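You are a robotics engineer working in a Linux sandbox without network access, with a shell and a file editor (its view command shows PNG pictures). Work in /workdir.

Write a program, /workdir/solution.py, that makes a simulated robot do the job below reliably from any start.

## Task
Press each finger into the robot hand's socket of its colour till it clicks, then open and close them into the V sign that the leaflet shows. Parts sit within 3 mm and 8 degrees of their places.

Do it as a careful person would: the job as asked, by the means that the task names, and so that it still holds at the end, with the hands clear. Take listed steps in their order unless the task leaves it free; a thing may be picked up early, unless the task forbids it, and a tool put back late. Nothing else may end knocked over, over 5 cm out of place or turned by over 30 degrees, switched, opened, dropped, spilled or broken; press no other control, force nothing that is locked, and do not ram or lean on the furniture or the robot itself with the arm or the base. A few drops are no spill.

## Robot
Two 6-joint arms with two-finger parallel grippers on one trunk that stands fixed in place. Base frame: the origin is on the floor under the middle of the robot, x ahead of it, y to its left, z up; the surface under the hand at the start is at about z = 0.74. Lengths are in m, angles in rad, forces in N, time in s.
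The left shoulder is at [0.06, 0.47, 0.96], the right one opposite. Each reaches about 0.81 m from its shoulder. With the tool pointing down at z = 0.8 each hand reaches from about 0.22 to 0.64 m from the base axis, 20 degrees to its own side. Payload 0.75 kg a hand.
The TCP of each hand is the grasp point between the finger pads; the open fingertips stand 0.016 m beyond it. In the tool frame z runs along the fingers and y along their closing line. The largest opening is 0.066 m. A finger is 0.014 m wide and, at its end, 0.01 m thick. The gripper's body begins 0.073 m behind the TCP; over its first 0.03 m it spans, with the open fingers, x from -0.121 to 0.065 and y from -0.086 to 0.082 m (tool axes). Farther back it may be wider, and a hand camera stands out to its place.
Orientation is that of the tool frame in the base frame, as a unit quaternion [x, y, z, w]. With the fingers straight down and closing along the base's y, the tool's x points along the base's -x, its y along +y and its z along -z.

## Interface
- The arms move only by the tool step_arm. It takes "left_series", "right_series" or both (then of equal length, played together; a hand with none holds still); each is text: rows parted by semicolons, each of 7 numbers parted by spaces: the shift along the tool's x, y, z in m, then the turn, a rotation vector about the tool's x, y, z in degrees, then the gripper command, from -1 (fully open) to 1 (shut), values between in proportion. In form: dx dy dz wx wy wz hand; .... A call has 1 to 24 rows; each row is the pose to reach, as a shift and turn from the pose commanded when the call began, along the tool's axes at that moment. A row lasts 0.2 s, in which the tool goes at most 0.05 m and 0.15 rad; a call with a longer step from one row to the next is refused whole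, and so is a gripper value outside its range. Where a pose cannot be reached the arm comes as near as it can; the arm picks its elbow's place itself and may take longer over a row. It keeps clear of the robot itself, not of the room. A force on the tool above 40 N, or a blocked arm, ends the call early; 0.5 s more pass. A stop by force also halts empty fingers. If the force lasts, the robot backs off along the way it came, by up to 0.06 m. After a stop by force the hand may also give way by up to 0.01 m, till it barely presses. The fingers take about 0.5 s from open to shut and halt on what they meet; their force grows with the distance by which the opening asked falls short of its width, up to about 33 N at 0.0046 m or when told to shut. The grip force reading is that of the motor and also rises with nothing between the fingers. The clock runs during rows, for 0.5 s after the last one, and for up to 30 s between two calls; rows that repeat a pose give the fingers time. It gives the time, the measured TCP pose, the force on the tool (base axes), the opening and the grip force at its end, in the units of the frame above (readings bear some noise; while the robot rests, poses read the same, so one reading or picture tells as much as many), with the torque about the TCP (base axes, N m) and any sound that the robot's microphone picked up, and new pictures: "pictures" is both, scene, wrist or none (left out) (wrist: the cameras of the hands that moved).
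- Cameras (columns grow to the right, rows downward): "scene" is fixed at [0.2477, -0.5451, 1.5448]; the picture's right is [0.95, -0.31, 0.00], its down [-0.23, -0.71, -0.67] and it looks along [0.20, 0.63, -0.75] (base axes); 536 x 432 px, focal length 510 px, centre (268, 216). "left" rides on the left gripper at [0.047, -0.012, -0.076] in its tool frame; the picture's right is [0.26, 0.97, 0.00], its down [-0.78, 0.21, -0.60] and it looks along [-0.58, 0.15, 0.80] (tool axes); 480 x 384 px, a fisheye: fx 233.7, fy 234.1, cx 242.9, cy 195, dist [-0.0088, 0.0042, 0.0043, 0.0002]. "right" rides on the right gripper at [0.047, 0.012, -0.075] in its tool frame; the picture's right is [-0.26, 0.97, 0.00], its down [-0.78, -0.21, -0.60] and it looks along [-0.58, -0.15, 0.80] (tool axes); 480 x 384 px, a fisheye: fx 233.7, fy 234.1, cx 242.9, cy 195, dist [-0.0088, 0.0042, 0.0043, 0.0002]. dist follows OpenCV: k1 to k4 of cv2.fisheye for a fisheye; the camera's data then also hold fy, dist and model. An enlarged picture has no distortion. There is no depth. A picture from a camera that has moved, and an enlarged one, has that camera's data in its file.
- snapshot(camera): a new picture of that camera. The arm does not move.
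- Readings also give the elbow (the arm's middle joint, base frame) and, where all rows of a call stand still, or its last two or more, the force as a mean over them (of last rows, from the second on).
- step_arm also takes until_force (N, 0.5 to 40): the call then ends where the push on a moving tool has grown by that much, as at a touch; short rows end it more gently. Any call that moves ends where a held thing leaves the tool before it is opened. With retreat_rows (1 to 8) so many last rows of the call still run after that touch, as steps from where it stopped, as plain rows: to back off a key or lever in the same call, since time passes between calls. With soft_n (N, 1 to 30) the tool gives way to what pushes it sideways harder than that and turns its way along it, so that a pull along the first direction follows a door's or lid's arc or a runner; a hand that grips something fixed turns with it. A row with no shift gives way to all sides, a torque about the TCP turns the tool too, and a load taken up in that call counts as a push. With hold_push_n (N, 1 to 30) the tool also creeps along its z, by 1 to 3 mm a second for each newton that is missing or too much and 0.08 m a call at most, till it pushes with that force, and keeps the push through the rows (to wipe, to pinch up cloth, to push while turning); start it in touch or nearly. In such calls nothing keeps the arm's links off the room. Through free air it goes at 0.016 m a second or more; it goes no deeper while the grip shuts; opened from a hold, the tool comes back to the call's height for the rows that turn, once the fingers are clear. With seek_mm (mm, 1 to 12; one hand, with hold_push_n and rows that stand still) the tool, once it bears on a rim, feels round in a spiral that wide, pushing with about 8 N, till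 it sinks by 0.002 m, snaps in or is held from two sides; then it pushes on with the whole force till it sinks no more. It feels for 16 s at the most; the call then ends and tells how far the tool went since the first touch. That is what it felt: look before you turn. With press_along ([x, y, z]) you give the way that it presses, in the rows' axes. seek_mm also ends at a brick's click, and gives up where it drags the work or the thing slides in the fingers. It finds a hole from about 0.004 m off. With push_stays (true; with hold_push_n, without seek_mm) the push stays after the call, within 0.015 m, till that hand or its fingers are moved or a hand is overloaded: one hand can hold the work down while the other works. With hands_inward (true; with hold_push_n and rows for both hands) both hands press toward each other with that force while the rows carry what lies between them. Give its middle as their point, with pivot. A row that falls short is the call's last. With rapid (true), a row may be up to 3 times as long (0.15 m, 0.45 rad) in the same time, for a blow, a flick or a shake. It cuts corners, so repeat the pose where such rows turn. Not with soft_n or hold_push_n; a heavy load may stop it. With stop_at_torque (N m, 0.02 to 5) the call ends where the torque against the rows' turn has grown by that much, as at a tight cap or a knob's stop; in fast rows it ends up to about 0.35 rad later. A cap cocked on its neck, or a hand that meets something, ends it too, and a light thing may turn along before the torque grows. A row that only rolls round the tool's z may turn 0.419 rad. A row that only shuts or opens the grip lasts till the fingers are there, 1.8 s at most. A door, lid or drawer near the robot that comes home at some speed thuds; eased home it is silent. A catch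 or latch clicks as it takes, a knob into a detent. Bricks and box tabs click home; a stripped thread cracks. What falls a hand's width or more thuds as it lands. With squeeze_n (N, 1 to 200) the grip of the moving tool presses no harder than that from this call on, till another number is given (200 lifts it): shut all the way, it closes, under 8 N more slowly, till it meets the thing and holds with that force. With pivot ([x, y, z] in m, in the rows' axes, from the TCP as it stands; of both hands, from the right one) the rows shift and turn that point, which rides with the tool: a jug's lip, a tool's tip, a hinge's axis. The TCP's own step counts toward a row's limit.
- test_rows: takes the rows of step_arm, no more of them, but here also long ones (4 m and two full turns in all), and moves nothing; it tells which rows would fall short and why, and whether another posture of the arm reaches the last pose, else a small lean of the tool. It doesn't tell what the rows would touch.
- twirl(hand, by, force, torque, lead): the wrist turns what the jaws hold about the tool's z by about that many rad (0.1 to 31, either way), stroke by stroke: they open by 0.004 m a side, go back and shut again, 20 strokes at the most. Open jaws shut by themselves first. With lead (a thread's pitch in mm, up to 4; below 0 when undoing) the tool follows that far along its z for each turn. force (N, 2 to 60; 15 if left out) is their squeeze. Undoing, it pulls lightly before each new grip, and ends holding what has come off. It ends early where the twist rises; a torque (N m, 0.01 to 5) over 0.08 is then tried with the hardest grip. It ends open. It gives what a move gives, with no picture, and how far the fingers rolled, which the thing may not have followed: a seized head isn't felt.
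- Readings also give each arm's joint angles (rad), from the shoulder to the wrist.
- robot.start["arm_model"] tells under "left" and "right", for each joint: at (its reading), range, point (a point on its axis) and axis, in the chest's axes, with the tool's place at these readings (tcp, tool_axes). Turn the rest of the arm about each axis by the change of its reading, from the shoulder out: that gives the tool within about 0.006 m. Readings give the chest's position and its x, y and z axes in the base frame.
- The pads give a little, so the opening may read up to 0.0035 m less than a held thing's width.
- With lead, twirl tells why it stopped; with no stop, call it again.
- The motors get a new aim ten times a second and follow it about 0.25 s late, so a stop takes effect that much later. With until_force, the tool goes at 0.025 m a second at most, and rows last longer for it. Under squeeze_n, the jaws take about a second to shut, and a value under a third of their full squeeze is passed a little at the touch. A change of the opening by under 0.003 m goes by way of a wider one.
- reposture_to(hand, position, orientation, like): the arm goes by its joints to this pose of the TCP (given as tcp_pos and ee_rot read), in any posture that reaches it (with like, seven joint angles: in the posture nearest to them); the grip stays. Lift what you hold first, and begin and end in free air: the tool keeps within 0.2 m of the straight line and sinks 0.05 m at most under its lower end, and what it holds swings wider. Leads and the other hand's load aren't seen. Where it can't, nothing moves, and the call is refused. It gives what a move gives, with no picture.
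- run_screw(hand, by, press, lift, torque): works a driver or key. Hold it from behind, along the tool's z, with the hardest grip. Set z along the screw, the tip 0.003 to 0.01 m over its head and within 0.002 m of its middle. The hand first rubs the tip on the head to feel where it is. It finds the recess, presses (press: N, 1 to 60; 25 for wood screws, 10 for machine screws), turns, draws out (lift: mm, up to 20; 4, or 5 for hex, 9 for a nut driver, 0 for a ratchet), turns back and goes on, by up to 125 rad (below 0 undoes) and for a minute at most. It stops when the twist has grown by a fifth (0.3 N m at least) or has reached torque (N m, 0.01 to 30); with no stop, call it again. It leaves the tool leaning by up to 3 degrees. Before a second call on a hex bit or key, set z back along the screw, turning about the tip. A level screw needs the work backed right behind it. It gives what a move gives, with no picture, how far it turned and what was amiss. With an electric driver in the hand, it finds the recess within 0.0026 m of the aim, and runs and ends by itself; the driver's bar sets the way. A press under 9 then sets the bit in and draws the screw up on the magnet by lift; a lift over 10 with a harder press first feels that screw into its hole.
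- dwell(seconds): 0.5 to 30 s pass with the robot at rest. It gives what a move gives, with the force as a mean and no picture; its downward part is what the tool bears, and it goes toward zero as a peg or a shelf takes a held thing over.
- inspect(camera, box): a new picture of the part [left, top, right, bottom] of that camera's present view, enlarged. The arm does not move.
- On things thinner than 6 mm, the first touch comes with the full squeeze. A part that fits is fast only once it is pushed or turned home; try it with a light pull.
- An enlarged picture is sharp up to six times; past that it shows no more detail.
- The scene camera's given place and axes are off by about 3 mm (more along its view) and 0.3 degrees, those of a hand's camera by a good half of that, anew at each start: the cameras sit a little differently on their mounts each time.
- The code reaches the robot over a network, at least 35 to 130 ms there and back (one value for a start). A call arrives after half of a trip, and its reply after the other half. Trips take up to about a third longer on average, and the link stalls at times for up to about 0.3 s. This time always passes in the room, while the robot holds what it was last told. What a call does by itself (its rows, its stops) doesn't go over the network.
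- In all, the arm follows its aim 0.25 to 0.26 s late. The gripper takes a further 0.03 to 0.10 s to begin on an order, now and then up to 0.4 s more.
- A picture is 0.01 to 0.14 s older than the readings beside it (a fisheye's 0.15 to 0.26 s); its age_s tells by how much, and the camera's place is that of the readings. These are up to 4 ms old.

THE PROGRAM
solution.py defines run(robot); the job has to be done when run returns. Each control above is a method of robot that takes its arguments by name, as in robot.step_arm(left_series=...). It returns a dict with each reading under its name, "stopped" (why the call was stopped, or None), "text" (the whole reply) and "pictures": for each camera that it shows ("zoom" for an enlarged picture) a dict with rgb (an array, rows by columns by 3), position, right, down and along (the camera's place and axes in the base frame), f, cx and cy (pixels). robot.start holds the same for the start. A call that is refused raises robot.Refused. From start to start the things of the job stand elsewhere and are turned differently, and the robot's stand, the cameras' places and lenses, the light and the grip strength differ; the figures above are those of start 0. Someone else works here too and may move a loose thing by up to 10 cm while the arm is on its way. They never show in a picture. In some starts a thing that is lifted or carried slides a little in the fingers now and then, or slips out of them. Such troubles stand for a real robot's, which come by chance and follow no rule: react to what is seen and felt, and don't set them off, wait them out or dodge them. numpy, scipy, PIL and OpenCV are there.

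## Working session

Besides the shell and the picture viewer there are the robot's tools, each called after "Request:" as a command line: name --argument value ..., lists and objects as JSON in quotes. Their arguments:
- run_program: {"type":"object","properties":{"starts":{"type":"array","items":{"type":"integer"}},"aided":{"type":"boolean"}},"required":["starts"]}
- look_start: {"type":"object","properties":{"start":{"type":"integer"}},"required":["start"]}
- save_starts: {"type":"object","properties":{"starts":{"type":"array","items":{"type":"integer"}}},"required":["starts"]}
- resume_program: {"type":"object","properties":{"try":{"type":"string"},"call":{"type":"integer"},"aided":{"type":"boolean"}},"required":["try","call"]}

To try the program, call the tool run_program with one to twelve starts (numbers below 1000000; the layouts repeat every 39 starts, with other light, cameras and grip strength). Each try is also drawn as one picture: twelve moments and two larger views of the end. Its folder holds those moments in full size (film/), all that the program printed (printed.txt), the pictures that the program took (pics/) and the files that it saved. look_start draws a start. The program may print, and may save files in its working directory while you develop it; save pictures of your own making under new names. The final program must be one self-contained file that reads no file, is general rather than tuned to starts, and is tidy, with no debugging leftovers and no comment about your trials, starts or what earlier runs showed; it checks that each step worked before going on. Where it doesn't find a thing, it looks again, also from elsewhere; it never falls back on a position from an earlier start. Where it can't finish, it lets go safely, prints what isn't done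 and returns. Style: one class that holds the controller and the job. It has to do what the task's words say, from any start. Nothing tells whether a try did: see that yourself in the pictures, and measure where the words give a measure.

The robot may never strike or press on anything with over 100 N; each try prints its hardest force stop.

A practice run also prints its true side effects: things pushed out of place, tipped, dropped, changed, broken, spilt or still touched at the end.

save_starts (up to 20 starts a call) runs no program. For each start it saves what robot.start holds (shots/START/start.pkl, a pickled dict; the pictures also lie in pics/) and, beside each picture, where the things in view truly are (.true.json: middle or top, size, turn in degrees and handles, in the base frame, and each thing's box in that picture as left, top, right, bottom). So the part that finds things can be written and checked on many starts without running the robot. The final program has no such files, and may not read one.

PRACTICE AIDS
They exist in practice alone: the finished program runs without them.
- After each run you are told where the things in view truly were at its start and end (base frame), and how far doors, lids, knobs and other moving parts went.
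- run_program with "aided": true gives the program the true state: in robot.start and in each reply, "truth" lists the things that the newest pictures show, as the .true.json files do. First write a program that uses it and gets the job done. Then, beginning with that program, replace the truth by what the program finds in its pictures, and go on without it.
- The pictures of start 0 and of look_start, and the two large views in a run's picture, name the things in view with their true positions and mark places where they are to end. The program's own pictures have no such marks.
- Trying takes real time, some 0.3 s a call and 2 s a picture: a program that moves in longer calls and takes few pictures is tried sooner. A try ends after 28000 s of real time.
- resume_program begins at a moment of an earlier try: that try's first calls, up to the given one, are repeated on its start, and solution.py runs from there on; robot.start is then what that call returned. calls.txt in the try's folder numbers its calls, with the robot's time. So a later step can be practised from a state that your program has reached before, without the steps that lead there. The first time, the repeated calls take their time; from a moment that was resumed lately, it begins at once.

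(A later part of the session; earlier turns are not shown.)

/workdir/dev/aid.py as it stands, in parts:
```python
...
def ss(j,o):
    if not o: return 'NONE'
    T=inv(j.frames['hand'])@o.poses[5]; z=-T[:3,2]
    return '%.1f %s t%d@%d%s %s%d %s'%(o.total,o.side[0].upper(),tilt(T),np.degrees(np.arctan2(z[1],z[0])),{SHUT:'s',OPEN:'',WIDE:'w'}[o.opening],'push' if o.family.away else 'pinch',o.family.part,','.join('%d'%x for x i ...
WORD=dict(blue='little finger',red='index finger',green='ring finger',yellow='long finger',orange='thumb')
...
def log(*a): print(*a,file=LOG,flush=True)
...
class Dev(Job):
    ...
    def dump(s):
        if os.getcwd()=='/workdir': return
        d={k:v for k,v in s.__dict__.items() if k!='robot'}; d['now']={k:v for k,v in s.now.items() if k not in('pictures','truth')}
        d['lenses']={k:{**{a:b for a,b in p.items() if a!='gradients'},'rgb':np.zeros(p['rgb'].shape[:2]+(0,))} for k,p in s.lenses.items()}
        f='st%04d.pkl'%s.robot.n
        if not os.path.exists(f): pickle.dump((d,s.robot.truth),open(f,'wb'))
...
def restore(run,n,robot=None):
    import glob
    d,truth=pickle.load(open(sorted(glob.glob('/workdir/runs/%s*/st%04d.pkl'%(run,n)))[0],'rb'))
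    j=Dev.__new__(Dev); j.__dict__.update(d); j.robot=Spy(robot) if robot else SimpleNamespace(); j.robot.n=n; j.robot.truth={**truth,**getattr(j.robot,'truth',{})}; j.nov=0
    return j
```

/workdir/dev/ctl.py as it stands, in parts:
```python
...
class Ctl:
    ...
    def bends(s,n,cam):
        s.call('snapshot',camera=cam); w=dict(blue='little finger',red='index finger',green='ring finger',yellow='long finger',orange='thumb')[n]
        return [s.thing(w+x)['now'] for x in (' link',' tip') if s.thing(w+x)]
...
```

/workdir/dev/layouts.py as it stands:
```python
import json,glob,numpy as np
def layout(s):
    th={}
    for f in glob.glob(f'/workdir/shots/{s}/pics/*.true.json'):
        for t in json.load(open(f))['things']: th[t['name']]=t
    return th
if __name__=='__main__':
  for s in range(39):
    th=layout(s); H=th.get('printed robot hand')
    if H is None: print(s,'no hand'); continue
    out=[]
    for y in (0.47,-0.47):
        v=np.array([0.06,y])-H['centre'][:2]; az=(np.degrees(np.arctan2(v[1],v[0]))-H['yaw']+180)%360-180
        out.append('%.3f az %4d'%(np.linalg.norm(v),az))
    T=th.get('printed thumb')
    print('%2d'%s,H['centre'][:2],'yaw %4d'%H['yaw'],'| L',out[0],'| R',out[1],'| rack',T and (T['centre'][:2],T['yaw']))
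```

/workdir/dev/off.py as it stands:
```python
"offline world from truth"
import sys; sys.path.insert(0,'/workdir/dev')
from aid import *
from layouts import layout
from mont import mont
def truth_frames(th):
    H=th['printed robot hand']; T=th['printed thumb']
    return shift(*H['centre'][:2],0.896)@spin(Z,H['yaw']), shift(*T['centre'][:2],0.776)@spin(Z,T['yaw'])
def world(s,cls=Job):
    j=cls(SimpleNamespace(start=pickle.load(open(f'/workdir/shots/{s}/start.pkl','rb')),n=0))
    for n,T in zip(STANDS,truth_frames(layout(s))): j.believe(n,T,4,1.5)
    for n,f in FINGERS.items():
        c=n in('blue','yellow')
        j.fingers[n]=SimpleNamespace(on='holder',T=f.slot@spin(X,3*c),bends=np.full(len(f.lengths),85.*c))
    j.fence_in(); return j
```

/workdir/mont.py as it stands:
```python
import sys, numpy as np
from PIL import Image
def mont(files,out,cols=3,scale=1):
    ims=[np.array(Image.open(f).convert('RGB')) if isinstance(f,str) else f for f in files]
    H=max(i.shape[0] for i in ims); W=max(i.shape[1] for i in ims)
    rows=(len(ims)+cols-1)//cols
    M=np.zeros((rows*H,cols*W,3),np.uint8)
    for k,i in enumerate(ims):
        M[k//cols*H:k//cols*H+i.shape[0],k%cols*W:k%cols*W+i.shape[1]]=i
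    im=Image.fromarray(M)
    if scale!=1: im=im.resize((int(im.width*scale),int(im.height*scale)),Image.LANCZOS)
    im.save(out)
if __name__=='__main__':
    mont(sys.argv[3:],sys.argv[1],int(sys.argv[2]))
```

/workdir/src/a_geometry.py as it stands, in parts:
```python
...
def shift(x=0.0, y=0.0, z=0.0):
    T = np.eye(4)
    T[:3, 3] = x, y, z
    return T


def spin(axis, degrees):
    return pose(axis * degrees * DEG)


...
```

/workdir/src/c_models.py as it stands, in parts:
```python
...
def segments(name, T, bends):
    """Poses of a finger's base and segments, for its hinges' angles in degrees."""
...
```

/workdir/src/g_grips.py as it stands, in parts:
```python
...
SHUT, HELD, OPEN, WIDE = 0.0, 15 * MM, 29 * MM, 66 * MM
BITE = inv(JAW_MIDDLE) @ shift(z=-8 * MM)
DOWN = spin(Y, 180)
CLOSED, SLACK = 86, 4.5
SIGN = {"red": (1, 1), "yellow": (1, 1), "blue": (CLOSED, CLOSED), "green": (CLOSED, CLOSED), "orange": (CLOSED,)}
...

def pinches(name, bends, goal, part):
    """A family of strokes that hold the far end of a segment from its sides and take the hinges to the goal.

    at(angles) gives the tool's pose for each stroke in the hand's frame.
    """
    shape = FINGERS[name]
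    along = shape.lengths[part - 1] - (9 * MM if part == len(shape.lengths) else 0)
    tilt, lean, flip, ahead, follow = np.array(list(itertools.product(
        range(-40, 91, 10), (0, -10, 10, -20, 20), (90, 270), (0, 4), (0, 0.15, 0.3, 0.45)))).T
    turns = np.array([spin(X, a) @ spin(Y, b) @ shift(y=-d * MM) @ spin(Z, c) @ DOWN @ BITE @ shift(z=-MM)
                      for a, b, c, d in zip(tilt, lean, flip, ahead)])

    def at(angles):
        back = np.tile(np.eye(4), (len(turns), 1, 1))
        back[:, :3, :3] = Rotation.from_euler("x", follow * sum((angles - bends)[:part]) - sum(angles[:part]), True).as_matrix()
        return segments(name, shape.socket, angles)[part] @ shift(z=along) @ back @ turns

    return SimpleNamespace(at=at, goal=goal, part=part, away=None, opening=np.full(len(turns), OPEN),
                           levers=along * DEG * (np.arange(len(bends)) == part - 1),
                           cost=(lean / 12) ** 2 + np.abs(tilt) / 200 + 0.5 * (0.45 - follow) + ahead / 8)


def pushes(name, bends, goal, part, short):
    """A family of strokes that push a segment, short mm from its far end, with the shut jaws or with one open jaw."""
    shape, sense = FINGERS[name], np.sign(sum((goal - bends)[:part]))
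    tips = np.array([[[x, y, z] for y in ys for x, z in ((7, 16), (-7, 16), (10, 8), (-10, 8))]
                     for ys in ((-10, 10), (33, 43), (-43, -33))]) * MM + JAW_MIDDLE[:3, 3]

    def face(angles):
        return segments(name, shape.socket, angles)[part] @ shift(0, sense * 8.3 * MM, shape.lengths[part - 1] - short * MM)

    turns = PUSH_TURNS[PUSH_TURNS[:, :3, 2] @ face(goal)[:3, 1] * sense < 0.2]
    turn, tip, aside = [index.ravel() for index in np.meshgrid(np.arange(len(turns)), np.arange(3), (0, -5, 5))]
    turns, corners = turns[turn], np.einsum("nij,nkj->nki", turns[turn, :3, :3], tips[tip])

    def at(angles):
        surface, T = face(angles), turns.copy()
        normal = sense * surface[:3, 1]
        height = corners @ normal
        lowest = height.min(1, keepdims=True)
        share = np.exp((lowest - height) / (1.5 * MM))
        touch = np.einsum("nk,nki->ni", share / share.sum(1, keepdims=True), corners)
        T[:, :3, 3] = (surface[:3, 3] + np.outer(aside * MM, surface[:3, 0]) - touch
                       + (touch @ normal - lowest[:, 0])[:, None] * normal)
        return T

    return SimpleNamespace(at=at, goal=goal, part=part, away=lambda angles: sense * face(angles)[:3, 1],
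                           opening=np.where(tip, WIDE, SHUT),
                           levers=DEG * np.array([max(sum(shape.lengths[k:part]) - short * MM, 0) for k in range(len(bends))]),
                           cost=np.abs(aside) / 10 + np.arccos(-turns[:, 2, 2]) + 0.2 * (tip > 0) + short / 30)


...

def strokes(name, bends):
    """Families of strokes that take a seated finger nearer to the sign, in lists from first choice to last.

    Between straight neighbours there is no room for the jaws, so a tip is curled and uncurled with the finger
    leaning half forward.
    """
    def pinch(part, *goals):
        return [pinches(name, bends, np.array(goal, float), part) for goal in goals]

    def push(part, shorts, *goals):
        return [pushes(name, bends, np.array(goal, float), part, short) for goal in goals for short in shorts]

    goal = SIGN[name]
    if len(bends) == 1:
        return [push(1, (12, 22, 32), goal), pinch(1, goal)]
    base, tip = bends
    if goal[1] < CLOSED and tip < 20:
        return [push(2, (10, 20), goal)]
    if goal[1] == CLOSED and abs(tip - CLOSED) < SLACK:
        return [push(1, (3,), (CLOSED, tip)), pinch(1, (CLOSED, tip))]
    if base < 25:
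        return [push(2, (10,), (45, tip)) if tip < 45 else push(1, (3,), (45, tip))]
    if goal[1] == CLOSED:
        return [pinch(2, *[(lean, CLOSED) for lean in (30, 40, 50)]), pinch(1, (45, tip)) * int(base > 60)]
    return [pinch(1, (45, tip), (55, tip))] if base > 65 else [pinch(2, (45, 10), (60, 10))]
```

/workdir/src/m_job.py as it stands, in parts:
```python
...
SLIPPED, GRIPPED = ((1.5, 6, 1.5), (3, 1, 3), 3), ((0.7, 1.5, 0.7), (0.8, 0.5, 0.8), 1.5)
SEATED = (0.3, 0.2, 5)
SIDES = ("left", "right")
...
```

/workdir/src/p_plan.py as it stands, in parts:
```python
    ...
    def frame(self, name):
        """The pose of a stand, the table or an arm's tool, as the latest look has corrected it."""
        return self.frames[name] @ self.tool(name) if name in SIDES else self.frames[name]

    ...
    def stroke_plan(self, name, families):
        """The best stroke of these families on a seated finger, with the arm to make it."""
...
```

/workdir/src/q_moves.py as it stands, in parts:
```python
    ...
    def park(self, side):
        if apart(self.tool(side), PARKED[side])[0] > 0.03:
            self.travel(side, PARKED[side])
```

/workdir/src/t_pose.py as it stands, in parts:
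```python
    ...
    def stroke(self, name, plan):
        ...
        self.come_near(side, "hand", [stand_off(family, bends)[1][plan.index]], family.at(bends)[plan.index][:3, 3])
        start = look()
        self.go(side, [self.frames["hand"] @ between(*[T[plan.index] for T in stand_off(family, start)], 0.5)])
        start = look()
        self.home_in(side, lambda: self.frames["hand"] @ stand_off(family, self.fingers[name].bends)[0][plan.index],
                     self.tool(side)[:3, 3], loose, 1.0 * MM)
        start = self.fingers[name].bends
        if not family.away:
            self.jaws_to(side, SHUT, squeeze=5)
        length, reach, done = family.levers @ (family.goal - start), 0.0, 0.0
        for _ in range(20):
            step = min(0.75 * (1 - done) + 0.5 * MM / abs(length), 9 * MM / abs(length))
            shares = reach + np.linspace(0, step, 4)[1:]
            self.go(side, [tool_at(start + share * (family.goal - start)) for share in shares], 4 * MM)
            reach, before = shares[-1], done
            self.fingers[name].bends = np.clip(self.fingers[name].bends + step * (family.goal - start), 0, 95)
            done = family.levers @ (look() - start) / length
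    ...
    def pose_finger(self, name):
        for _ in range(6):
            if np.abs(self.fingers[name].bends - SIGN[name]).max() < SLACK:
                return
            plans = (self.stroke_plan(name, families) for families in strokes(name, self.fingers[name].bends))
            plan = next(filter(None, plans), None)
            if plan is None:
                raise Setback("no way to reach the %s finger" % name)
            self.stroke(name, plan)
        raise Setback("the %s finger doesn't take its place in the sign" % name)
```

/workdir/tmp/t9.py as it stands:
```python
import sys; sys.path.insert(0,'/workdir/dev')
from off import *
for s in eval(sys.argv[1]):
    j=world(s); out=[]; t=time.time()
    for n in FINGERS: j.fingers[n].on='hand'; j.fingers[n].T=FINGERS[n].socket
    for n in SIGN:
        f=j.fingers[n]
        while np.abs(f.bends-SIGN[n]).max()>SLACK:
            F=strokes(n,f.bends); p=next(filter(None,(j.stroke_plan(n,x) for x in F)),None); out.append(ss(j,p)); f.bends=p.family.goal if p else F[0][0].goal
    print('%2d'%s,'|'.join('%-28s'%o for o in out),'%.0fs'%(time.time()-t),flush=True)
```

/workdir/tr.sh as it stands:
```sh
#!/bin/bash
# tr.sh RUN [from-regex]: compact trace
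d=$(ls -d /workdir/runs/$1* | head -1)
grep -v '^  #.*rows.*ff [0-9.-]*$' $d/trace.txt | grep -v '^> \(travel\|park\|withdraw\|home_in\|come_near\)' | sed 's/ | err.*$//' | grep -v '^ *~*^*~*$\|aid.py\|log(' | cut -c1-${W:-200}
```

```bash
cd /workdir; python3 - <<'E'
import re
p='src/g_grips.py'; s=open(p).read()
s=s.replace('''    at(angles) gives the tool's pose for each stroke in the hand's frame.
''','''    at(angles) gives the tool's pose for each stroke in the hand's frame. With one hinge to move, the segment may
    turn between the jaws; with two, the tool has to turn with it.
''')
s=s.replace('''(0, 4), (0, 0.15, 0.3, 0.45)))).T''','''(0, 4), (0, 0.2, 0.45) if part == 1 else (1,)))).T''')
s=s.replace('''0.5 * (0.45 - follow) + ahead / 8)''','''0.5 * (1 - follow) + ahead / 8)''')
a=s.index('    if goal[1] < CLOSED and tip < 20:')
s=s[:a]+'''    if goal[1] == CLOSED:
        if abs(tip - CLOSED) < SLACK:
            return [push(1, (3,), (CLOSED, tip)), pinch(1, (CLOSED, tip))]
        if base < 25:
            return [push(2, (10,), (lean, tip)) if tip < 45 else push(1, (3,), (lean, tip)) for lean in (70, 50)]
        curls = [pinch(2, *[(lean, min(tip + step, CLOSED)) for lean in (30, 40, 50)]) for step in (90, 45, 25)]
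        return curls + [pinch(1, (45 if tip > 65 else 80, tip))]
    lift = pinch(1, (45, tip), (55, tip)) * int(base > 60)
    if tip < 20:
        return [push(2, (10, 20), goal), lift, pinch(2, (base - 15, 5))]
    return [lift] + [pinch(2, *[(lean, max(tip - step, 8)) for lean in leans])
                     for step in (90, 45, 25) for leans in ((40, 50), (60, 70, 85))]
'''
open(p,'w').write(s)
p='src/m_job.py'; s=open(p).read()
s=s.replace('SEATED = (0.3, 0.2, 5)','SEATED = (0, 0, 5)')
open(p,'w').write(s)
p='src/t_pose.py'; s=open(p).read()
s=s.replace('squeeze=5','squeeze=3').replace('for _ in range(6):','for _ in range(10):')
open(p,'w').write(s)
E
export OMP_NUM_THREADS=1 OPENBLAS_NUM_THREADS=1; sed -i "s/'%-28s'%o/o/" tmp/t9.py; (timeout 500 python3 tmp/t9.py "[1,3,20,7]" > tmp/o1.txt 2>&1 &  timeout 500 python3 tmp/t9.py "[2,4,10,25]" > tmp/o2.txt 2>&1; wait); cat tmp/o1.txt tmp/o2.txt
```

```text
 1 1.1 L t18@-112 pinch1 55,85|1.3 L t7@164 pinch2 50,8|1.8 L t45@-100w push2 1,1|1.7 L t20@-120w push2 70,0|1.5 L t56@-94 pinch2 30,86|1.8 L t20@-160w push1 86,86|3.5 R t32@-59w push1 86 15s
 3 1.2 L t12@-124 pinch1 55,85|4.7 L t36@117 pinch2 50,8|2.6 R t60@-59s push2 1,1|1.5 L t10@159s push2 70,0|2.9 L t27@-104 pinch2 30,86|1.6 L t20@-160w push1 86,86|3.3 R t45@-59w push1 86 30s
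20 1.4 R t25@-105 pinch1 55,85|8.2 L t49@124 pinch2 50,8|2.4 R t60@-59s push2 1,1|1.7 L t10@159s push2 70,0|2.6 R t65@-82 pinch2 40,86|1.7 L t32@-160w push1 86,86|3.2 R t45@-59w push1 86 16s
 7 1.3 L t10@-136 pinch1 55,85|3.4 L t17@173 pinch2 50,8|2.2 L t32@-99w push2 1,1|1.7 L t20@-120w push2 70,0|2.6 L t37@-99 pinch2 30,86|1.8 L t20@-160w push1 86,86|3.0 L t45@-40w push1 86 34s
Traceback (most recent call last):
  File "/workdir/tmp/t9.py", line 9, in <module>
    F=strokes(n,f.bends); p=next(filter(None,(j.stroke_plan(n,x) for x in F)),None); out.append(ss(j,p)); f.bends=p.family.goal if p else F[0][0].goal
                                                                                                                                          ~~~~^^^
IndexError: list index out of range
```

```bash
cd /workdir; python3 - <<'E'
p='src/g_grips.py'; s=open(p).read()
a=s.index('def strokes(name, bends):')
s=s[:a]+'''def strokes(name, bends):
    """Families of strokes that take a seated finger nearer to the sign; those that leave more to do cost more.

    Between straight neighbours there is no room for the jaws, so a tip is curled and uncurled with the finger
    leaning half forward.
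    """
    def offer(kind, part, goal, cost, *details):
        families.append(kind(name, bends, np.array(goal, float), part, *details))
        families[-1].cost += cost

    families, goal, base, tip = [], SIGN[name], bends[0], bends[-1]
    if len(bends) == 1 or goal[1] == CLOSED and abs(tip - CLOSED) < SLACK:
        goal = (CLOSED, tip)[:len(bends)]
        for short in (12, 22, 32) if len(bends) == 1 else (3,):
            offer(pushes, 1, goal, 0, short)
        offer(pinches, 1, goal, 1)
    elif goal[1] == CLOSED and base < 25:
        for lean, cost in (70, 0), (50, 0.5):
            offer(pushes, *((2, (lean, tip), cost, 10) if tip < 45 else (1, (lean, tip), cost, 3)))
    elif goal[1] == CLOSED:
        for lean, step in itertools.product((30, 40, 50), (90, 45, 25)):
            offer(pinches, 2, (lean, min(tip + step, CLOSED)), max(CLOSED - tip - step, 0) / 20)
        offer(pinches, 1, (45 if base > 62 else 80, tip), 6)
    elif tip < 20:
        for short in 10, 20:
            offer(pushes, 2, goal, 0, short)
        if base > 35:
            offer(pinches, 2, (max(base - 30, 30), 3), 3)
            offer(pinches, 1, (max(base - 40, 30), tip), 3)
    elif base > 65:
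        for lean, cost in (45, 0), (55, 0.6):
            offer(pinches, 1, (lean, tip), cost)
    else:
        for lean, step in itertools.product((40, 50, 60, 70, 85), (90, 45, 25)):
            offer(pinches, 2, (lean, max(tip - step, 8)), max(tip - step - 8, 0) / 20 + max(lean - 50, 0) / 15)
    return families
'''
open(p,'w').write(s)
p='src/t_pose.py'; s=open(p).read()
s=s.replace('''            plans = (self.stroke_plan(name, families) for families in strokes(name, self.fingers[name].bends))
            plan = next(filter(None, plans), None)
''','''            plan = self.stroke_plan(name, strokes(name, self.fingers[name].bends))
''')
open(p,'w').write(s)
E
cat > tmp/t9.py <<'E'
import sys; sys.path.insert(0,'/workdir/dev')
from off import *
for s in eval(sys.argv[1]):
    j=world(s); out=[]; t=time.time()
    for n in FINGERS: j.fingers[n].on='hand'; j.fingers[n].T=FINGERS[n].socket
    for n in SIGN:
        f=j.fingers[n]
        for _ in range(9):
            if np.abs(f.bends-SIGN[n]).max()<SLACK: break
            F=strokes(n,f.bends); p=j.stroke_plan(n,F); out.append(ss(j,p).replace('pinch','n').replace('push','u')); f.bends=p.family.goal if p else F[0].goal
    print('%2d'%s,'|'.join(out),'%.0fs'%(time.time()-t),flush=True)
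E
export OMP_NUM_THREADS=1 OPENBLAS_NUM_THREADS=1; (timeout 550 python3 tmp/t9.py "[1,3,20,7,13,26,32]" > tmp/o1.txt 2>&1 &  timeout 550 python3 tmp/t9.py "[2,4,10,25,5,19]" > tmp/o2.txt 2>&1; wait); cat tmp/o1.txt tmp/o2.txt
```

```text
 1 1.0 L t23@-106 n1 45,85|1.0 L t7@164 n2 50,8|1.8 L t45@-100w u2 1,1|1.7 L t20@-120w u2 70,0|1.5 L t56@-94 n2 30,86|1.8 L t20@-160w u1 86,86|3.5 R t32@-59w u1 86 17s
 3 1.6 L t14@-119 n1 45,85|2.6 L t21@108 n2 50,40|0.6 L t23@106 n2 50,8|2.6 R t60@-59s u2 1,1|1.5 L t10@159s u2 70,0|2.9 L t27@-104 n2 30,86|1.6 L t20@-160w u1 86,86|3.3 R t45@-59w u1 86 30s
20 1.5 R t31@-101 n1 45,85|3.0 R t28@-81 n2 60,8|2.2 R t60@-59w u2 1,1|1.7 L t10@159s u2 70,0|2.6 R t65@-82 n2 40,86|1.7 L t32@-160w u1 86,86|3.2 R t45@-59w u1 86 15s
 7 1.4 L t14@-119 n1 45,85|2.4 L t17@173 n2 50,8|2.2 L t32@-99w u2 1,1|1.7 L t20@-120w u2 70,0|2.6 L t37@-99 n2 30,86|1.8 L t20@-160w u1 86,86|3.0 L t45@-40w u1 86 26s
13 5.6 R t58@-118 n1 45,85|6.1 R t39@-134 n2 70,8|3.4 R t75@-120s u2 1,1|2.1 L t32@159w u2 70,0|4.5 L t17@114 n2 30,45|4.1 R t77@-102 n2 30,70|NONE|1.9 L t32@180w u1 86,86|NONE 19s
26 1.4 R t42@-97 n1 45,85|2.0 R t29@-102 n2 60,8|2.4 R t60@-80w u2 1,1|1.6 L t10@159s u2 70,0|1.6 R t86@-90 n2 40,86|1.7 L t32@179w u1 86,86|4.8 R t45@-100w u1 86 28s
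32 2.5 R t28@-127 n1 45,85|3.3 R t17@173 n2 70,8|2.2 R t60@-120w u2 1,1|1.9 R t20@-160w u2 70,0|2.8 R t56@-94 n2 30,86|1.9 R t32@160w u1 86,86|NONE 19s
 2 3.5 L t10@-72 n1 45,85|5.7 L t20@79 n2 40,60|2.9 L t26@104 n2 50,35|2.3 L t27@81 n2 50,8|2.2 L t60@-19w u2 1,1|2.2 L t32@120w u2 70,0|4.2 L t6@58 n2 30,45|6.0 L t20@-46 n2 30,70|4.2 L t7@-62 n2 30,86|3.1 L t45@119w u1 86,86|3.2 L t45@-40w u1 86 64s
 4 3.0 R t12@-124 n1 45,85|4.2 R t26@130 n2 50,40|1.8 R t30@124 n2 50,15|2.4 L t60@-19w u2 1,1|1.7 R t10@159s u2 70,0|2.8 R t9@144 n2 30,45|2.8 R t23@-138 n2 30,70|2.3 R t9@-139 n2 30,86|1.8 R t32@-160w u1 86,86|3.1 L t45@-40w u1 86 30s
10 3.9 L t3@0 n1 55,85|NONE|1.9 L t45@-19w u2 1,1|2.0 R t20@160w u2 70,0|4.7 L t15@77 n2 30,45|5.8 L t20@-46 n2 30,70|4.7 L t14@-23 n2 30,86|2.0 R t32@180w u1 86,86|3.1 L t45@-40w u1 86 24s
25 1.2 L t14@-119 n1 45,85|1.0 L t7@164 n2 50,8|1.9 L t32@-99w u2 1,1|1.9 L t20@-99w u2 70,0|1.4 L t56@-94 n2 30,86|2.0 L t20@-160w u1 86,86|3.5 L t75@0w u1 86 36s
 5 5.6 L t3@0 n1 55,85|NONE|3.1 R t60@-140w u2 1,1|1.8 L t32@119w u2 70,0|3.7 L t9@144 n2 30,45|NONE|2.0 L t45@140w u1 86,86|NONE 35s
19 3.4 L t12@-74 n1 45,85|4.5 L t20@79 n2 50,40|2.4 L t25@81 n2 50,15|1.9 L t60@-40s u2 1,1|3.1 L t10@19w u2 50,0|6.3 L t20@-46 n2 30,45|5.0 L t33@-63 n2 30,86|6.3 L t60@99w u1 86,86|2.9 L t45@-40w u1 86 82s
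```

```bash
cd /workdir; python3 - <<'E'
p='src/g_grips.py'; s=open(p).read()
a=s.index('def pinches('); b=s.index('def pushes(')
s=s[:a]+'''def pinches(name, bends, goal, part):
    """A family of strokes that hold the far end of a segment and take the hinges to the goal.

    at(angles) gives the tool's pose for each stroke in the hand's frame. With one hinge to move, the segment may
    turn between jaws that hold its sides; else the tool turns with it.
    """
    def end(angles):
        return segments(name, shape.socket, angles)[part] @ shift(z=along)

    def at(angles):
        slip = np.tile(np.eye(4), (len(turns), 1, 1))
        slip[:, :3, :3] = Rotation.from_euler("x", lag * sum((bends - angles)[:part]), True).as_matrix()
        return end(angles) @ slip @ turns

    shape = FINGERS[name]
    along = shape.lengths[part - 1] - (9 * MM if part == len(shape.lengths) else 0)
    holds = [(1, lag) for lag in ((0.55, 0.8, 1) if part == 1 else (0,))] + [(0, 0)] * (along < shape.lengths[part - 1])
    rows = [(spin(X if sideways else Y, tilt) @ spin(Z, flip + 90 * sideways) @ spin(X, lean) @ DOWN @ BITE @ shift(aside * MM, 0, -MM),
             lag, (lean / 12) ** 2 + lag / 2 + abs(aside) / 8)
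            for (sideways, lag), tilt, flip, lean, aside in itertools.product(
                holds, range(0, 360, 10), (0, 180), (0, -10, 10, -20, 20), (0, -4, 4))]
    turns, lag, cost = map(np.array, zip(*[row for row in rows if (end(bends) @ row[0])[2, 2] < 0.2]))
    return SimpleNamespace(at=at, goal=goal, part=part, away=None, opening=np.full(len(turns), OPEN),
                           levers=along * DEG * (np.arange(len(bends)) == part - 1),
                           cost=cost + np.arccos(-at(bends)[:, 2, 2]) / 3)


'''+s[b:]
open(p,'w').write(s)
p='dev/aid.py'; s=open(p).read()
s=s.replace("'push' if o.family.away else 'pinch',","'push' if o.family.away else 'pinch'+'yx'[int(abs(T[0,1])>0.7)],")
open(p,'w').write(s)
E
export OMP_NUM_THREADS=1 OPENBLAS_NUM_THREADS=1; (timeout 550 python3 tmp/t9.py "[1,3,20,7,13,26,32]" > tmp/o1.txt 2>&1 &  timeout 550 python3 tmp/t9.py "[2,4,10,25,5,19]" > tmp/o2.txt 2>&1; wait); cat tmp/o1.txt tmp/o2.txt
```

```text
Traceback (most recent call last):
  File "/workdir/tmp/t9.py", line 10, in <module>
    F=strokes(n,f.bends); p=j.stroke_plan(n,F); out.append(ss(j,p).replace('pinch','n').replace('push','u')); f.bends=p.family.goal if p else F[0].goal
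  File "SOL", line 758, in strokes
    offer(pinches, 1, (lean, tip), cost)
    ~~~~~^^^^^^^^^^^^^^^^^^^^^^^^^^^^^^^
  File "SOL", line 734, in offer
    families.append(kind(name, bends, np.array(goal, float), part, *details))
                    ~~~~^^^^^^^^^^^^^^^^^^^^^^^^^^^^^^^^^^^^^^^^^^^^^^^^^^^^
  File "SOL", line 678, in pinches
    holds = [(1, lag) for lag in ((0.55, 0.8, 1) if part == 1 else (0,))] + [(0, 0)] * (along < shape.lengths[part - 1])
                                                                            ~~~~~~~~~^~~~~~~~~~~~~~~~~~~~~~~~~~~~~~~~~~~
TypeError: can't multiply sequence by non-int of type 'numpy.bool'
Traceback (most recent call last):
  File "/workdir/tmp/t9.py", line 10, in <module>
    F=strokes(n,f.bends); p=j.stroke_plan(n,F); out.append(ss(j,p).replace('pinch','n').replace('push','u')); f.bends=p.family.goal if p else F[0].goal
  File "SOL", line 758, in strokes
    offer(pinches, 1, (lean, tip), cost)
    ~~~~~^^^^^^^^^^^^^^^^^^^^^^^^^^^^^^^
  File "SOL", line 734, in offer
    families.append(kind(name, bends, np.array(goal, float), part, *details))
                    ~~~~^^^^^^^^^^^^^^^^^^^^^^^^^^^^^^^^^^^^^^^^^^^^^^^^^^^^
  File "SOL", line 678, in pinches
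    holds = [(1, lag) for lag in ((0.55, 0.8, 1) if part == 1 else (0,))] + [(0, 0)] * (along < shape.lengths[part - 1])
                                                                            ~~~~~~~~~^~~~~~~~~~~~~~~~~~~~~~~~~~~~~~~~~~~
TypeError: can't multiply sequence by non-int of type 'numpy.bool'
```

```bash
cd /workdir; python3 - <<'E'
p='src/g_grips.py'; s=open(p).read()
s=s.replace('''    along = shape.lengths[part - 1] - (9 * MM if part == len(shape.lengths) else 0)
    holds = [(1, lag) for lag in ((0.55, 0.8, 1) if part == 1 else (0,))] + [(0, 0)] * (along < shape.lengths[part - 1])
''','''    last = part == len(shape.lengths)
    along = shape.lengths[part - 1] - 9 * MM * last
    holds = [(True, lag) for lag in ((0.55, 0.8, 1) if part == 1 else (0,))] + [(False, 0)] * last
''')
open(p,'w').write(s)
E
export OMP_NUM_THREADS=1 OPENBLAS_NUM_THREADS=1; (timeout 550 python3 tmp/t9.py "[1,3,20,7,13,26,32]" > tmp/o1.txt 2>&1 &  timeout 550 python3 tmp/t9.py "[2,4,10,25,5,19]" > tmp/o2.txt 2>&1; wait); cat tmp/o1.txt tmp/o2.txt
```

```text
 1 1.1 L t18@-111 nx1 45,85|1.0 L t7@164 nx2 50,8|1.8 L t45@-100w u2 1,1|1.7 L t20@-120w u2 70,0|1.5 L t56@-94 nx2 30,86|1.8 L t20@-160w u1 86,86|3.5 R t32@-59w u1 86 36s
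 3 1.3 L t17@-114 nx1 45,85|2.6 L t21@108 nx2 50,40|0.6 L t23@106 nx2 50,8|2.6 R t60@-59s u2 1,1|1.5 L t10@159s u2 70,0|2.5 R t112@-65 ny2 30,86|1.6 L t20@-160w u1 86,86|3.3 R t45@-59w u1 86 54s
20 1.5 R t26@-104 nx1 45,85|3.0 R t28@-81 nx2 60,8|2.2 R t60@-59w u2 1,1|1.7 L t10@159s u2 70,0|2.3 R t112@-65 ny2 30,86|1.7 L t32@-160w u1 86,86|3.2 R t45@-59w u1 86 35s
 7 1.2 L t17@-114 nx1 45,85|2.8 L t56@-17 ny2 40,8|1.7 L t20@-80w u2 1,1|1.7 L t20@-120w u2 70,0|2.1 L t101@-36 ny2 30,86|1.8 L t20@-160w u1 86,86|3.0 L t45@-40w u1 86 49s
13 5.8 R t54@-121 nx1 45,85|6.2 R t39@-134 nx2 70,8|3.4 R t75@-120s u2 1,1|2.1 L t32@159w u2 70,0|3.4 R t78@-112 ny2 30,45|3.6 R t102@-119 ny2 30,70|6.7 R t97@-108 ny2 30,86|1.9 L t32@180w u1 86,86|NONE 81s
26 1.4 R t47@-96 nx1 45,85|2.1 R t29@-102 nx2 50,8|2.3 R t45@-100w u2 1,1|1.6 L t10@159s u2 70,0|1.7 R t86@-90 nx2 40,86|1.7 L t32@179w u1 86,86|4.8 R t45@-100w u1 86 62s
32 2.5 R t32@-121 nx1 45,85|3.3 R t17@173 nx2 70,8|2.2 R t60@-120w u2 1,1|1.9 R t20@-160w u2 70,0|2.9 R t56@-94 nx2 30,86|1.9 R t32@160w u1 86,86|NONE 48s
 2 3.7 L t6@-58 nx1 55,85|5.3 L t66@11 ny2 50,8|2.2 L t60@-19w u2 1,1|2.2 L t32@120w u2 70,0|2.2 L t83@-22 ny2 30,86|3.1 L t45@119w u1 86,86|3.2 L t45@-40w u1 86 90s
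 4 2.8 R t23@-138 nx1 45,85|4.1 L t61@2 ny2 50,8|2.2 L t60@-19w u2 1,1|1.7 R t10@159s u2 70,0|2.2 L t83@-22 ny2 30,86|1.8 R t32@-160w u1 86,86|3.1 L t45@-40w u1 86 57s
10 3.8 L t6@-58 nx1 55,85|11.3 L t62@-6 ny2 70,60|3.7 L t8@-66 nx1 55,60|3.9 L t25@81 nx2 50,35|2.8 L t32@82 nx2 50,8|2.7 L t32@0w u2 1,1|2.0 R t20@160w u2 70,0|4.8 L t15@77 nx2 30,45|6.1 L t16@-35 nx2 30,70|4.8 L t14@-23 nx2 30,86|2.0 R t32@180w u1 86,86|3.1 L t45@-40w u1 86 116s
25 1.0 L t18@-111 nx1 45,85|1.0 L t7@164 nx2 50,8|1.9 L t32@-99w u2 1,1|1.9 L t20@-99w u2 70,0|1.5 L t56@-94 nx2 30,86|2.0 L t20@-160w u1 86,86|3.5 L t75@0w u1 86 74s
 5 4.2 L t9@-144 nx1 55,85|NONE|3.1 R t60@-140w u2 1,1|1.8 L t32@119w u2 70,0|3.7 L t9@144 nx2 30,45|5.2 R t91@-148 ny2 30,70|8.1 L t14@-23 nx2 30,86|2.0 L t45@140w u1 86,86|NONE 99s
19 3.2 L t15@-77 nx1 45,85|4.3 L t56@-17 ny2 40,8|2.1 L t45@-40w u2 1,1|3.1 L t10@19w u2 50,0|3.2 L t83@-22 ny2 30,86|6.3 L t60@99w u1 86,86|2.9 L t45@-40w u1 86 104s
```

```bash
cd /workdir; cp solution.py tmp/sol_full.py; cat > solution.py <<'E'
import sys; sys.path.insert(0,'/workdir/dev')
from aid import *
def run(robot):
    j=restore('021_start1',325,robot); j.now=robot.start
    try:
        for n in SIGN: j.pose_finger(n)
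        for side in SIDES: j.park(side)
    except Exception as e:
        log(traceback.format_exc()); print(repr(e))
    j.dump()
E
sed -n 1,3p runs/021_start1/calls.txt; sed -n 324,328p runs/021_start1/calls.txt | cut -c1-150
```

```text
1 1.9 s step_arm
2 2.7 s step_arm
3 9.4 s step_arm
324 492.7 s step_arm
325 493.9 s step_arm
326 499.9 s step_arm
327 504.6 s step_arm
328 507.0 s step_arm
```

Request:
resume_program --try "021_start1" --call 325 --aided true

```text
start 1: the program ran to its end; ended at 960 s after 265 calls; force stops 0; side effects: none; picture: runs/022_start1/film.png
truly, at the start (base frame, m): printed robot hand middle [0.484, 0.108, 0.818], turned -66.0 degrees; printed index finger middle [0.533, -0.104, 0.78], turned -84.0 degrees; printed long finger middle [0.546, -0.241, 0.78], turned -84.0 degrees; printed ring finger middle [0.542, -0.195, 0.78], turned -84.0 degrees; printed little finger middle [0.528, -0.058, 0.78], turned -84.0 degrees; printed thumb middle [0.537, -0.15, 0.78], turned -84.0 degrees; ring finger tip middle [0.541, -0.188, 0.852], turned to 0.0 degrees (shut 0.0, open 95.0); index finger tip middle [0.534, -0.116, 0.85], turned to 0.0 degrees (shut 0.0, open 95.0); ring finger link middle [0.542, -0.193, 0.814], turned to 0.0 degrees (shut 0.0, open 95.0); thumb tip middle [0.537, -0.15, 0.82], turned to 0.0 degrees (shut 0.0, open 95.0); long finger link middle [0.523, -0.243, 0.795], turned to 85.0 degrees (shut 0.0, open 95.0); long finger tip middle [0.498, -0.248, 0.777], turned to 85.0 degrees (shut 0.0, open 95.0); index finger link middle [0.533, -0.108, 0.814], turned to 0.0 degrees (shut 0.0, open 95.0); little finger link middle [0.51, -0.06, 0.795], turned to 85.0 degrees (shut 0.0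, open 95.0); little finger tip middle [0.491, -0.063, 0.782], turned to 85.0 degrees (shut 0.0, open 95.0); new nozzle middle [0.416, -0.405, 0.766], turned 90.0 degrees
truly, at the end (base frame, m): printed robot hand middle [0.484, 0.108, 0.818], turned -66.0 degrees; printed index finger middle [0.498, 0.076, 0.9], turned -66.0 degrees; printed long finger middle [0.488, 0.098, 0.9], turned -66.0 degrees; printed ring finger middle [0.478, 0.12, 0.901], turned -67.0 degrees; printed thumb middle [0.488, 0.041, 0.838], turned -67.0 degrees; long finger tip middle [0.483, 0.104, 0.978], turned to 6.7 degrees (shut 0.0, open 95.0); ring finger tip middle [0.475, 0.126, 0.973], turned to 2.8 degrees (shut 0.0, open 95.0); index finger tip middle [0.503, 0.065, 0.97], turned to 0.0 degrees (shut 0.0, open 95.0); ring finger link middle [0.477, 0.123, 0.936], turned to 0.0 degrees (shut 0.0, open 95.0); long finger link middle [0.487, 0.101, 0.937], turned to 0.0 degrees (shut 0.0, open 95.0); index finger link middle [0.5, 0.073, 0.934], turned to 0.0 degrees (shut 0.0, open 95.0); little finger link middle [0.453, 0.135, 0.915], turned to 85.9 degrees (shut 0.0, open 95.0); little finger tip middle [0.436, 0.126, 0.903], turned to 84.9 degrees (shut 0.0, open 95.0); thumb tip middle [0.488, 0.041, 0.878], turned to 0.0 degrees (shut 0.0, open 95.0); heater cover middle [0.456, -0.53, 0.818], turned -90.0 degrees; new nozzle middle [0.416, -0.405, 0.766], turned 90.0 degrees
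truly, parts that move: ring finger tip turns from 0 (shut) to 95 (open) degrees: 0 at the start, 0 to 2.8 on the way, 2.8 at the end; index finger tip turns from 0 (shut) to 95 (open) degrees: 0 at the start, 0 to 0.7 on the way, 0 at the end; ring finger link turns from 0 (shut) to 95 (open) degrees: 0 at the start, 0 to 0 on the way, 0 at the end; thumb tip turns from 0 (shut) to 95 (open) degrees: 0 at the start, 0 to 0 on the way, 0 at the end; long finger link turns from 0 (shut) to 95 (open) degrees: 85 at the start, -0 to 86 on the way, 0 at the end; long finger tip turns from 0 (shut) to 95 (open) degrees: 85 at the start, 6.7 to 85 on the way, 6.7 at the end; index finger link turns from 0 (shut) to 95 (open) degrees: 0 at the start, 0 to 0.1 on the way, 0 at the end; little finger link turns from 0 (shut) to 95 (open) degrees: 85 at the start, 85 to 88.1 on the way, 85.9 at the end
Setback("the yellow finger doesn't take its place in the sign")
```

```bash
cd /workdir; cat > ts.sh <<'E'
#!/bin/bash
# stroke summary
./tr.sh $1 | grep '^plan\|bends\|reach\|Setback\|heard\|stopped\|learnt' | sed 's/ seat.*//; s/^ *//' | awk '/^reach/{printf "  %s/%s/%s\n",$2,$4,$6; next} /bends/{sub(/^.*bends /,""); printf "%s%s", (last?"\n":""), $0; last=0; b=1; printf " ; "; next} {print "\n" $0}' | grep -v '^$' | sed 's/true //g; s/  */ /g' | cut -c1-${W:-260}
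E
chmod +x ts.sh; ./ts.sh 022_start1 | head -90
```

```text
plan yellow [86. 82.] 1.1 L t19@-110 pinchx1 45,82 0s
learnt left [-0.4 -0.1 -0.3 -0.6 1.3 1.2] hand [481.6 109.8 -66.5]
[84.5 84.7] [84.1, 85.0] ; [83.3 85.7] [84.1, 85.0] ; [83.9 85.3] [84.1, 85.0] ; [76.3 84.9] [76.3, 85.0] ; 9.0/6.0/30.6
[62.5 84. ] [61.5, 85.0] ; 18.0/16.8/30.6
[51.2 83.3] [49.0, 85.0] ; 27.0/25.7/30.6
[44.5 85.4] [45.8, 85.0] ; 31.2/31.0/30.6
[43.8 85. ] [45.5, 85.0] ; 
plan yellow [44. 85.] 1.0 L t7@164 pinchx2 50,8 1s
learnt left [-0.1 -0.2 -0.3 -1.2 1.6 2. ] hand [480.4 111.1 -66.2]
[47. 84.4] [45.5, 85.0] ; [46.9 84.3] [45.5, 85.0] ; [46.4 85.4] [45.5, 85.0] ; [44.4 80.8] [44.0, 78.1] ; 9.0/2.8/47.9
[44. 68.] [43.3, 65.5] ; 18.0/10.8/47.9
[45. 49.2] [42.0, 51.6] ; 27.0/22.4/47.9
[45. 32.] [42.1, 34.4] ; 36.0/33.0/47.9
[43.2 31.3] [40.1, 34.0] ; 45.0/33.5/47.9
[40.1 26.5] [34.2, 33.7] ; 54.0/36.5/47.9
[38.2 29. ] [34.2, 33.7] ; 
plan yellow [38. 29.] 0.4 L t19@-110 pinchx2 50,8 1s
learnt left [-0. -0.1 -0.3 -1. 2. 2.1] hand [478.2 111.7 -66.2]
[36.7 30.1] [34.2, 33.7] ; [36.5 31.3] [34.2, 33.7] ; [36.3 31.6] [34.2, 33.7] ; [36.5 31.6] [34.2, 33.7] ; [38.9 28.1] [36.2, 30.9] ; 9.0/2.1/14.6
[43.3 27.9] [40.2, 30.8] ; 18.0/2.3/14.6
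[42.9 29. ] [40.3, 30.8] ; 
plan yellow [43. 29.] 0.4 L t19@-110 pinchx2 50,8 1s
learnt left [-0. -0.1 -0.3 -1. 2.1 2.2] hand [477.7 111.5 -66.3]
[42.8 27.2] [40.3, 30.8] ; [42.6 28.1] [40.3, 30.8] ; [42.8 28.3] [40.3, 30.8] ; [40.8 24.8] [38.2, 27.0] ; 9.0/2.2/12.6
[45.3 23.3] [42.1, 26.5] ; 17.3/3.1/12.6
[45. 24.2] [42.1, 26.5] ; 
plan yellow [45. 24.] 0.4 L t19@-110 pinchx2 50,8 1s
learnt left [-0. -0.1 -0.3 -1. 2.1 2.2] hand [478.1 111.2 -66.3]
[44.3 24.5] [42.1, 26.5] ; [44.4 24.3] [42.1, 26.5] ; [44.7 24.2] [42.1, 26.5] ; [44.7 24.2] [42.1, 26.5] ; [40.6 17.7] [38.0, 20.4] ; 8.0/4.0/10.1
[44.5 15.9] [42.9, 20.3] ; 13.1/5.1/10.1
[46.6 16.1] [43.4, 19.3] ; 17.2/5.0/10.1
[46. 16.8] [43.4, 19.3] ; 
plan yellow [46. 17.] 2.0 L t45@-100w push2 1,1 2s
learnt left [-0. -0.1 -0.3 -1.2 2. 2.2] hand [478.2 112. -66.3]
[43.7 17.8] [43.4, 19.3] ; [43.4 18.5] [43.4, 19.3] ; [43.3 18.9] [43.4, 19.3] ; [37.9 19.7] [38.1, 19.3] ; 9.0/7.1/69.6
[30.3 19.1] [30.9, 19.2] ; 18.0/18.0/69.6
[22.3 19.2] [23.4, 19.0] ; 27.0/29.0/69.6
[16. 18.2] [16.7, 18.9] ; 36.0/38.5/69.6
[ 8.4 17.8] [8.9, 18.9] ; 45.0/49.2/69.6
[ 3.1 18. ] [4.2, 18.8] ; 54.0/56.4/69.6
[-0.4 15.9] [-0.0, 18.6] ; 63.0/62.7/69.6
[-1.5 6.8] [-0.0, 7.8] ; 68.7/69.6/69.6
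[-1.3 5.6] [0.0, 6.7] ; 
plan yellow [-1. 6.] 1.4 L t20@-160s push2 1,1 1s
learnt left [ 0.1 0. -0.3 -1.3 2.3 2.5] hand [476.7 111.7 -65.8]
[-2. 6.8] [0.0, 6.7] ; [-1.9 6.5] [0.0, 6.7] ; [-1.8 6.3] [0.0, 6.7] ; [-1.6 5.9] [0.0, 6.7] ; [-0.6 3.7] [0.0, 6.7] ; 1.0/0.0/0.7
[-1.9 6.6] [0.0, 6.7] ; 
plan yellow [-2. 7.] 1.4 L t20@-160s push2 1,1 1s
learnt left [ 0.2 0.1 -0.3 -1.3 2.4 2.7] hand [475.6 111.4 -65.6]
[-2.1 7.1] [0.0, 6.7] ; [-2.2 7.1] [0.0, 6.7] ; [-1.9 6.4] [0.0, 6.7] ; [-0.1 2.4] [0.0, 6.7] ; 1.0/0.1/0.7
[-2. 6.6] [0.0, 6.7] ; 
plan yellow [-2. 7.] 1.4 L t20@-160s push2 1,1 1s
learnt left [ 0.2 0.1 -0.3 -1.3 2.6 2.9] hand [474.3 111.2 -65.5]
[-2.1 7.1] [0.0, 6.7] ; [-2. 6.8] [0.0, 6.7] ; [-1.8 6.3] [0.0, 6.7] ; [0.1 2.1] [0.0, 6.7] ; 1.0/0.1/0.7
[-1.6 6. ] [0.0, 6.7] ; 
plan yellow [-2. 6.] 1.4 L t20@-160s push2 1,1 1s
learnt left [ 0.2 0.1 -0.3 -1.3 2.7 3. ] hand [473.4 111.2 -65.4]
[-2. 6.8] [0.0, 6.7] ; [-2. 6.8] [0.0, 6.7] ; [-1.9 6.6] [0.0, 6.7] ; [-2.1 6.9] [0.0, 6.7] ; [0.1 2.1] [0.0, 6.7] ; 1.0/0.1/0.7
[-1.9 6.5] [0.0, 6.7] ; 
raise Setback("the %s finger doesn't take its place in the sign" % name)
aid.Setback: the yellow finger doesn't take its place in the sign
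```

```bash
cd /workdir; awk '/^plan yellow \[44/{f=1} /^plan yellow \[38/{f=0} f' runs/022_start1/trace.txt | grep -v 'seat\|^>' | sed 's/ | err.*//' | cut -c1-150 | tail -32
```

```text
  #368 t=590 L rows 3 p [0.4088 0.0683 0.915 ] F [-3.4, 6.7, 1.4] w 29.4 ff 0.1
  ov029 hand+yellow  share 0.72 n 1296 x -0.1 -0.2 0.1 0.3 0.6 -0.3 0.0 0.0 0.0 0.0 0.0 0.0 -0.1 -0.0
  #370 t=592 L rows 3 p [0.4208 0.0704 0.9111] F [-2.6, 6.9, 2.0] w 29.4 ff 0.1
  #371 t=593 L rows 2 p [0.4196 0.0723 0.9108] F [3.8, -8.2, -3.1] w 29.4 ff 0.0
  #372 t=594 L rows 2 p [0.4197 0.0725 0.9113] F [0.8, 1.3, -3.7] w 29.4 ff 0.1
  ov030 hand+yellow  share 0.69 n 2291 x 0.0 -0.1 0.2 0.2 -0.2 0.6 0.0 0.0 0.0 0.0 0.0 0.0 -0.5 1.0
  ov031 hand+yellow S share 0.70 n 2305 x 0.0 -0.1 0.2 0.3 -0.2 0.7 -0.0 0.0 0.0 0.0 0.0 -0.0 -0.3 0.9
  #374 t=599 L rows 2 p [0.4194 0.0722 0.913 ] F [0.8, 1.2, 0.4] w 17.1 ff 3.1
  #375 t=603 L rows 18 p [0.416 0.07  0.922] F [0.2, -1.4, -4.5] w 17.1 ff 2.8
  ov032 hand+yellow  share 0.65 n 989 x 0.0 -0.4 -0.0 -1.0 -1.4 0.2 0.0 0.0 0.0 0.0 0.0 0.0 -2.7 9.9
  ov033 hand+yellow S share 0.64 n 981 x 0.0 -0.4 -0.0 -1.0 -1.5 0.2 0.0 0.0 0.0 0.0 0.0 0.0 -2.8 10.1
      reach 9.0 done 2.8 of 47.9
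  #377 t=610 L rows 18 p [0.4129 0.0678 0.9345] F [-1.3, 2.8, -3.7] w 17.1 ff 3.3
  ov034 hand+yellow  share 0.64 n 1969 x -0.2 -0.0 -0.1 0.2 -1.0 0.9 0.0 0.0 0.0 0.0 0.0 0.0 -1.1 1.8
  ov035 hand+yellow S share 0.64 n 1971 x -0.2 -0.0 -0.1 0.2 -1.1 1.0 0.0 0.0 0.0 0.0 0.0 0.0 -1.1 1.8
      reach 18.0 done 10.8 of 47.9
  #379 t=616 L rows 19 p [0.4124 0.0681 0.9494] F [2.1, 0.3, -4.7] w 17.1 ff 3.5
  ov036 hand+yellow  share 0.71 n 2310 x -0.5 0.0 -0.7 0.7 0.6 1.5 0.0 0.0 0.0 0.0 0.0 0.0 0.4 -4.3
      reach 27.0 done 22.4 of 47.9
  #381 t=622 L rows 20 p [0.4144 0.0693 0.9644] F [-3.9, 7.2, -2.2] w 17.1 ff 2.6
  ov037 hand+yellow  share 0.72 n 1952 x 0.1 -0.3 -0.3 -0.0 -0.9 0.8 0.0 0.0 0.0 0.0 0.0 0.0 -0.7 -2.6
      reach 36.0 done 33.0 of 47.9
  #383 t=626 L rows 18 p [0.4192 0.0706 0.9691] F [-5.9, 6.7, -1.5] w 17.4 ff 3.7
  ov038 hand+yellow  share 0.81 n 1661 x -0.3 -0.3 0.3 0.5 -0.4 -0.1 0.0 0.0 0.0 0.0 0.0 0.0 -2.4 13.8
      reach 45.0 done 33.5 of 47.9
  #385 t=631 L rows 18 p [0.4266 0.0745 0.9774] F [-7.7, 8.6, -1.7] w 17.4 ff 3.1
  ov039 hand+yellow  share 0.76 n 1206 x -0.1 -0.1 -0.4 0.4 -0.1 0.2 0.0 0.0 0.0 0.0 0.0 0.0 -3.8 9.7
      reach 54.0 done 36.5 of 47.9
  #387 t=632 L rows 2 p [0.4268 0.0735 0.9777] F [-2.2, 2.6, 0.1] w 29.2 ff 0.0
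  #388 t=634 L rows 7 p [0.4288 0.0772 1.0041] F [-3.6, 3.4, -3.4] w 29.2 ff 0.0
  ov040 hand+yellow  share 0.87 n 1039 x -0.1 -0.3 0.3 -0.6 -0.5 0.1 0.0 0.0 0.0 0.0 0.0 0.0 -1.9 2.5
  #390 t=636 L rows 2 p [0.4311 0.0788 1.0138] F [-9.1, 7.3, -4.0] w 29.2 ff 0.1
```

```bash
cd /workdir; python3 mont.py tmp/m.png 3 runs/022_start1/ov0{30,32,36,37,38,39}.jpg
```

```text
(no output)
```

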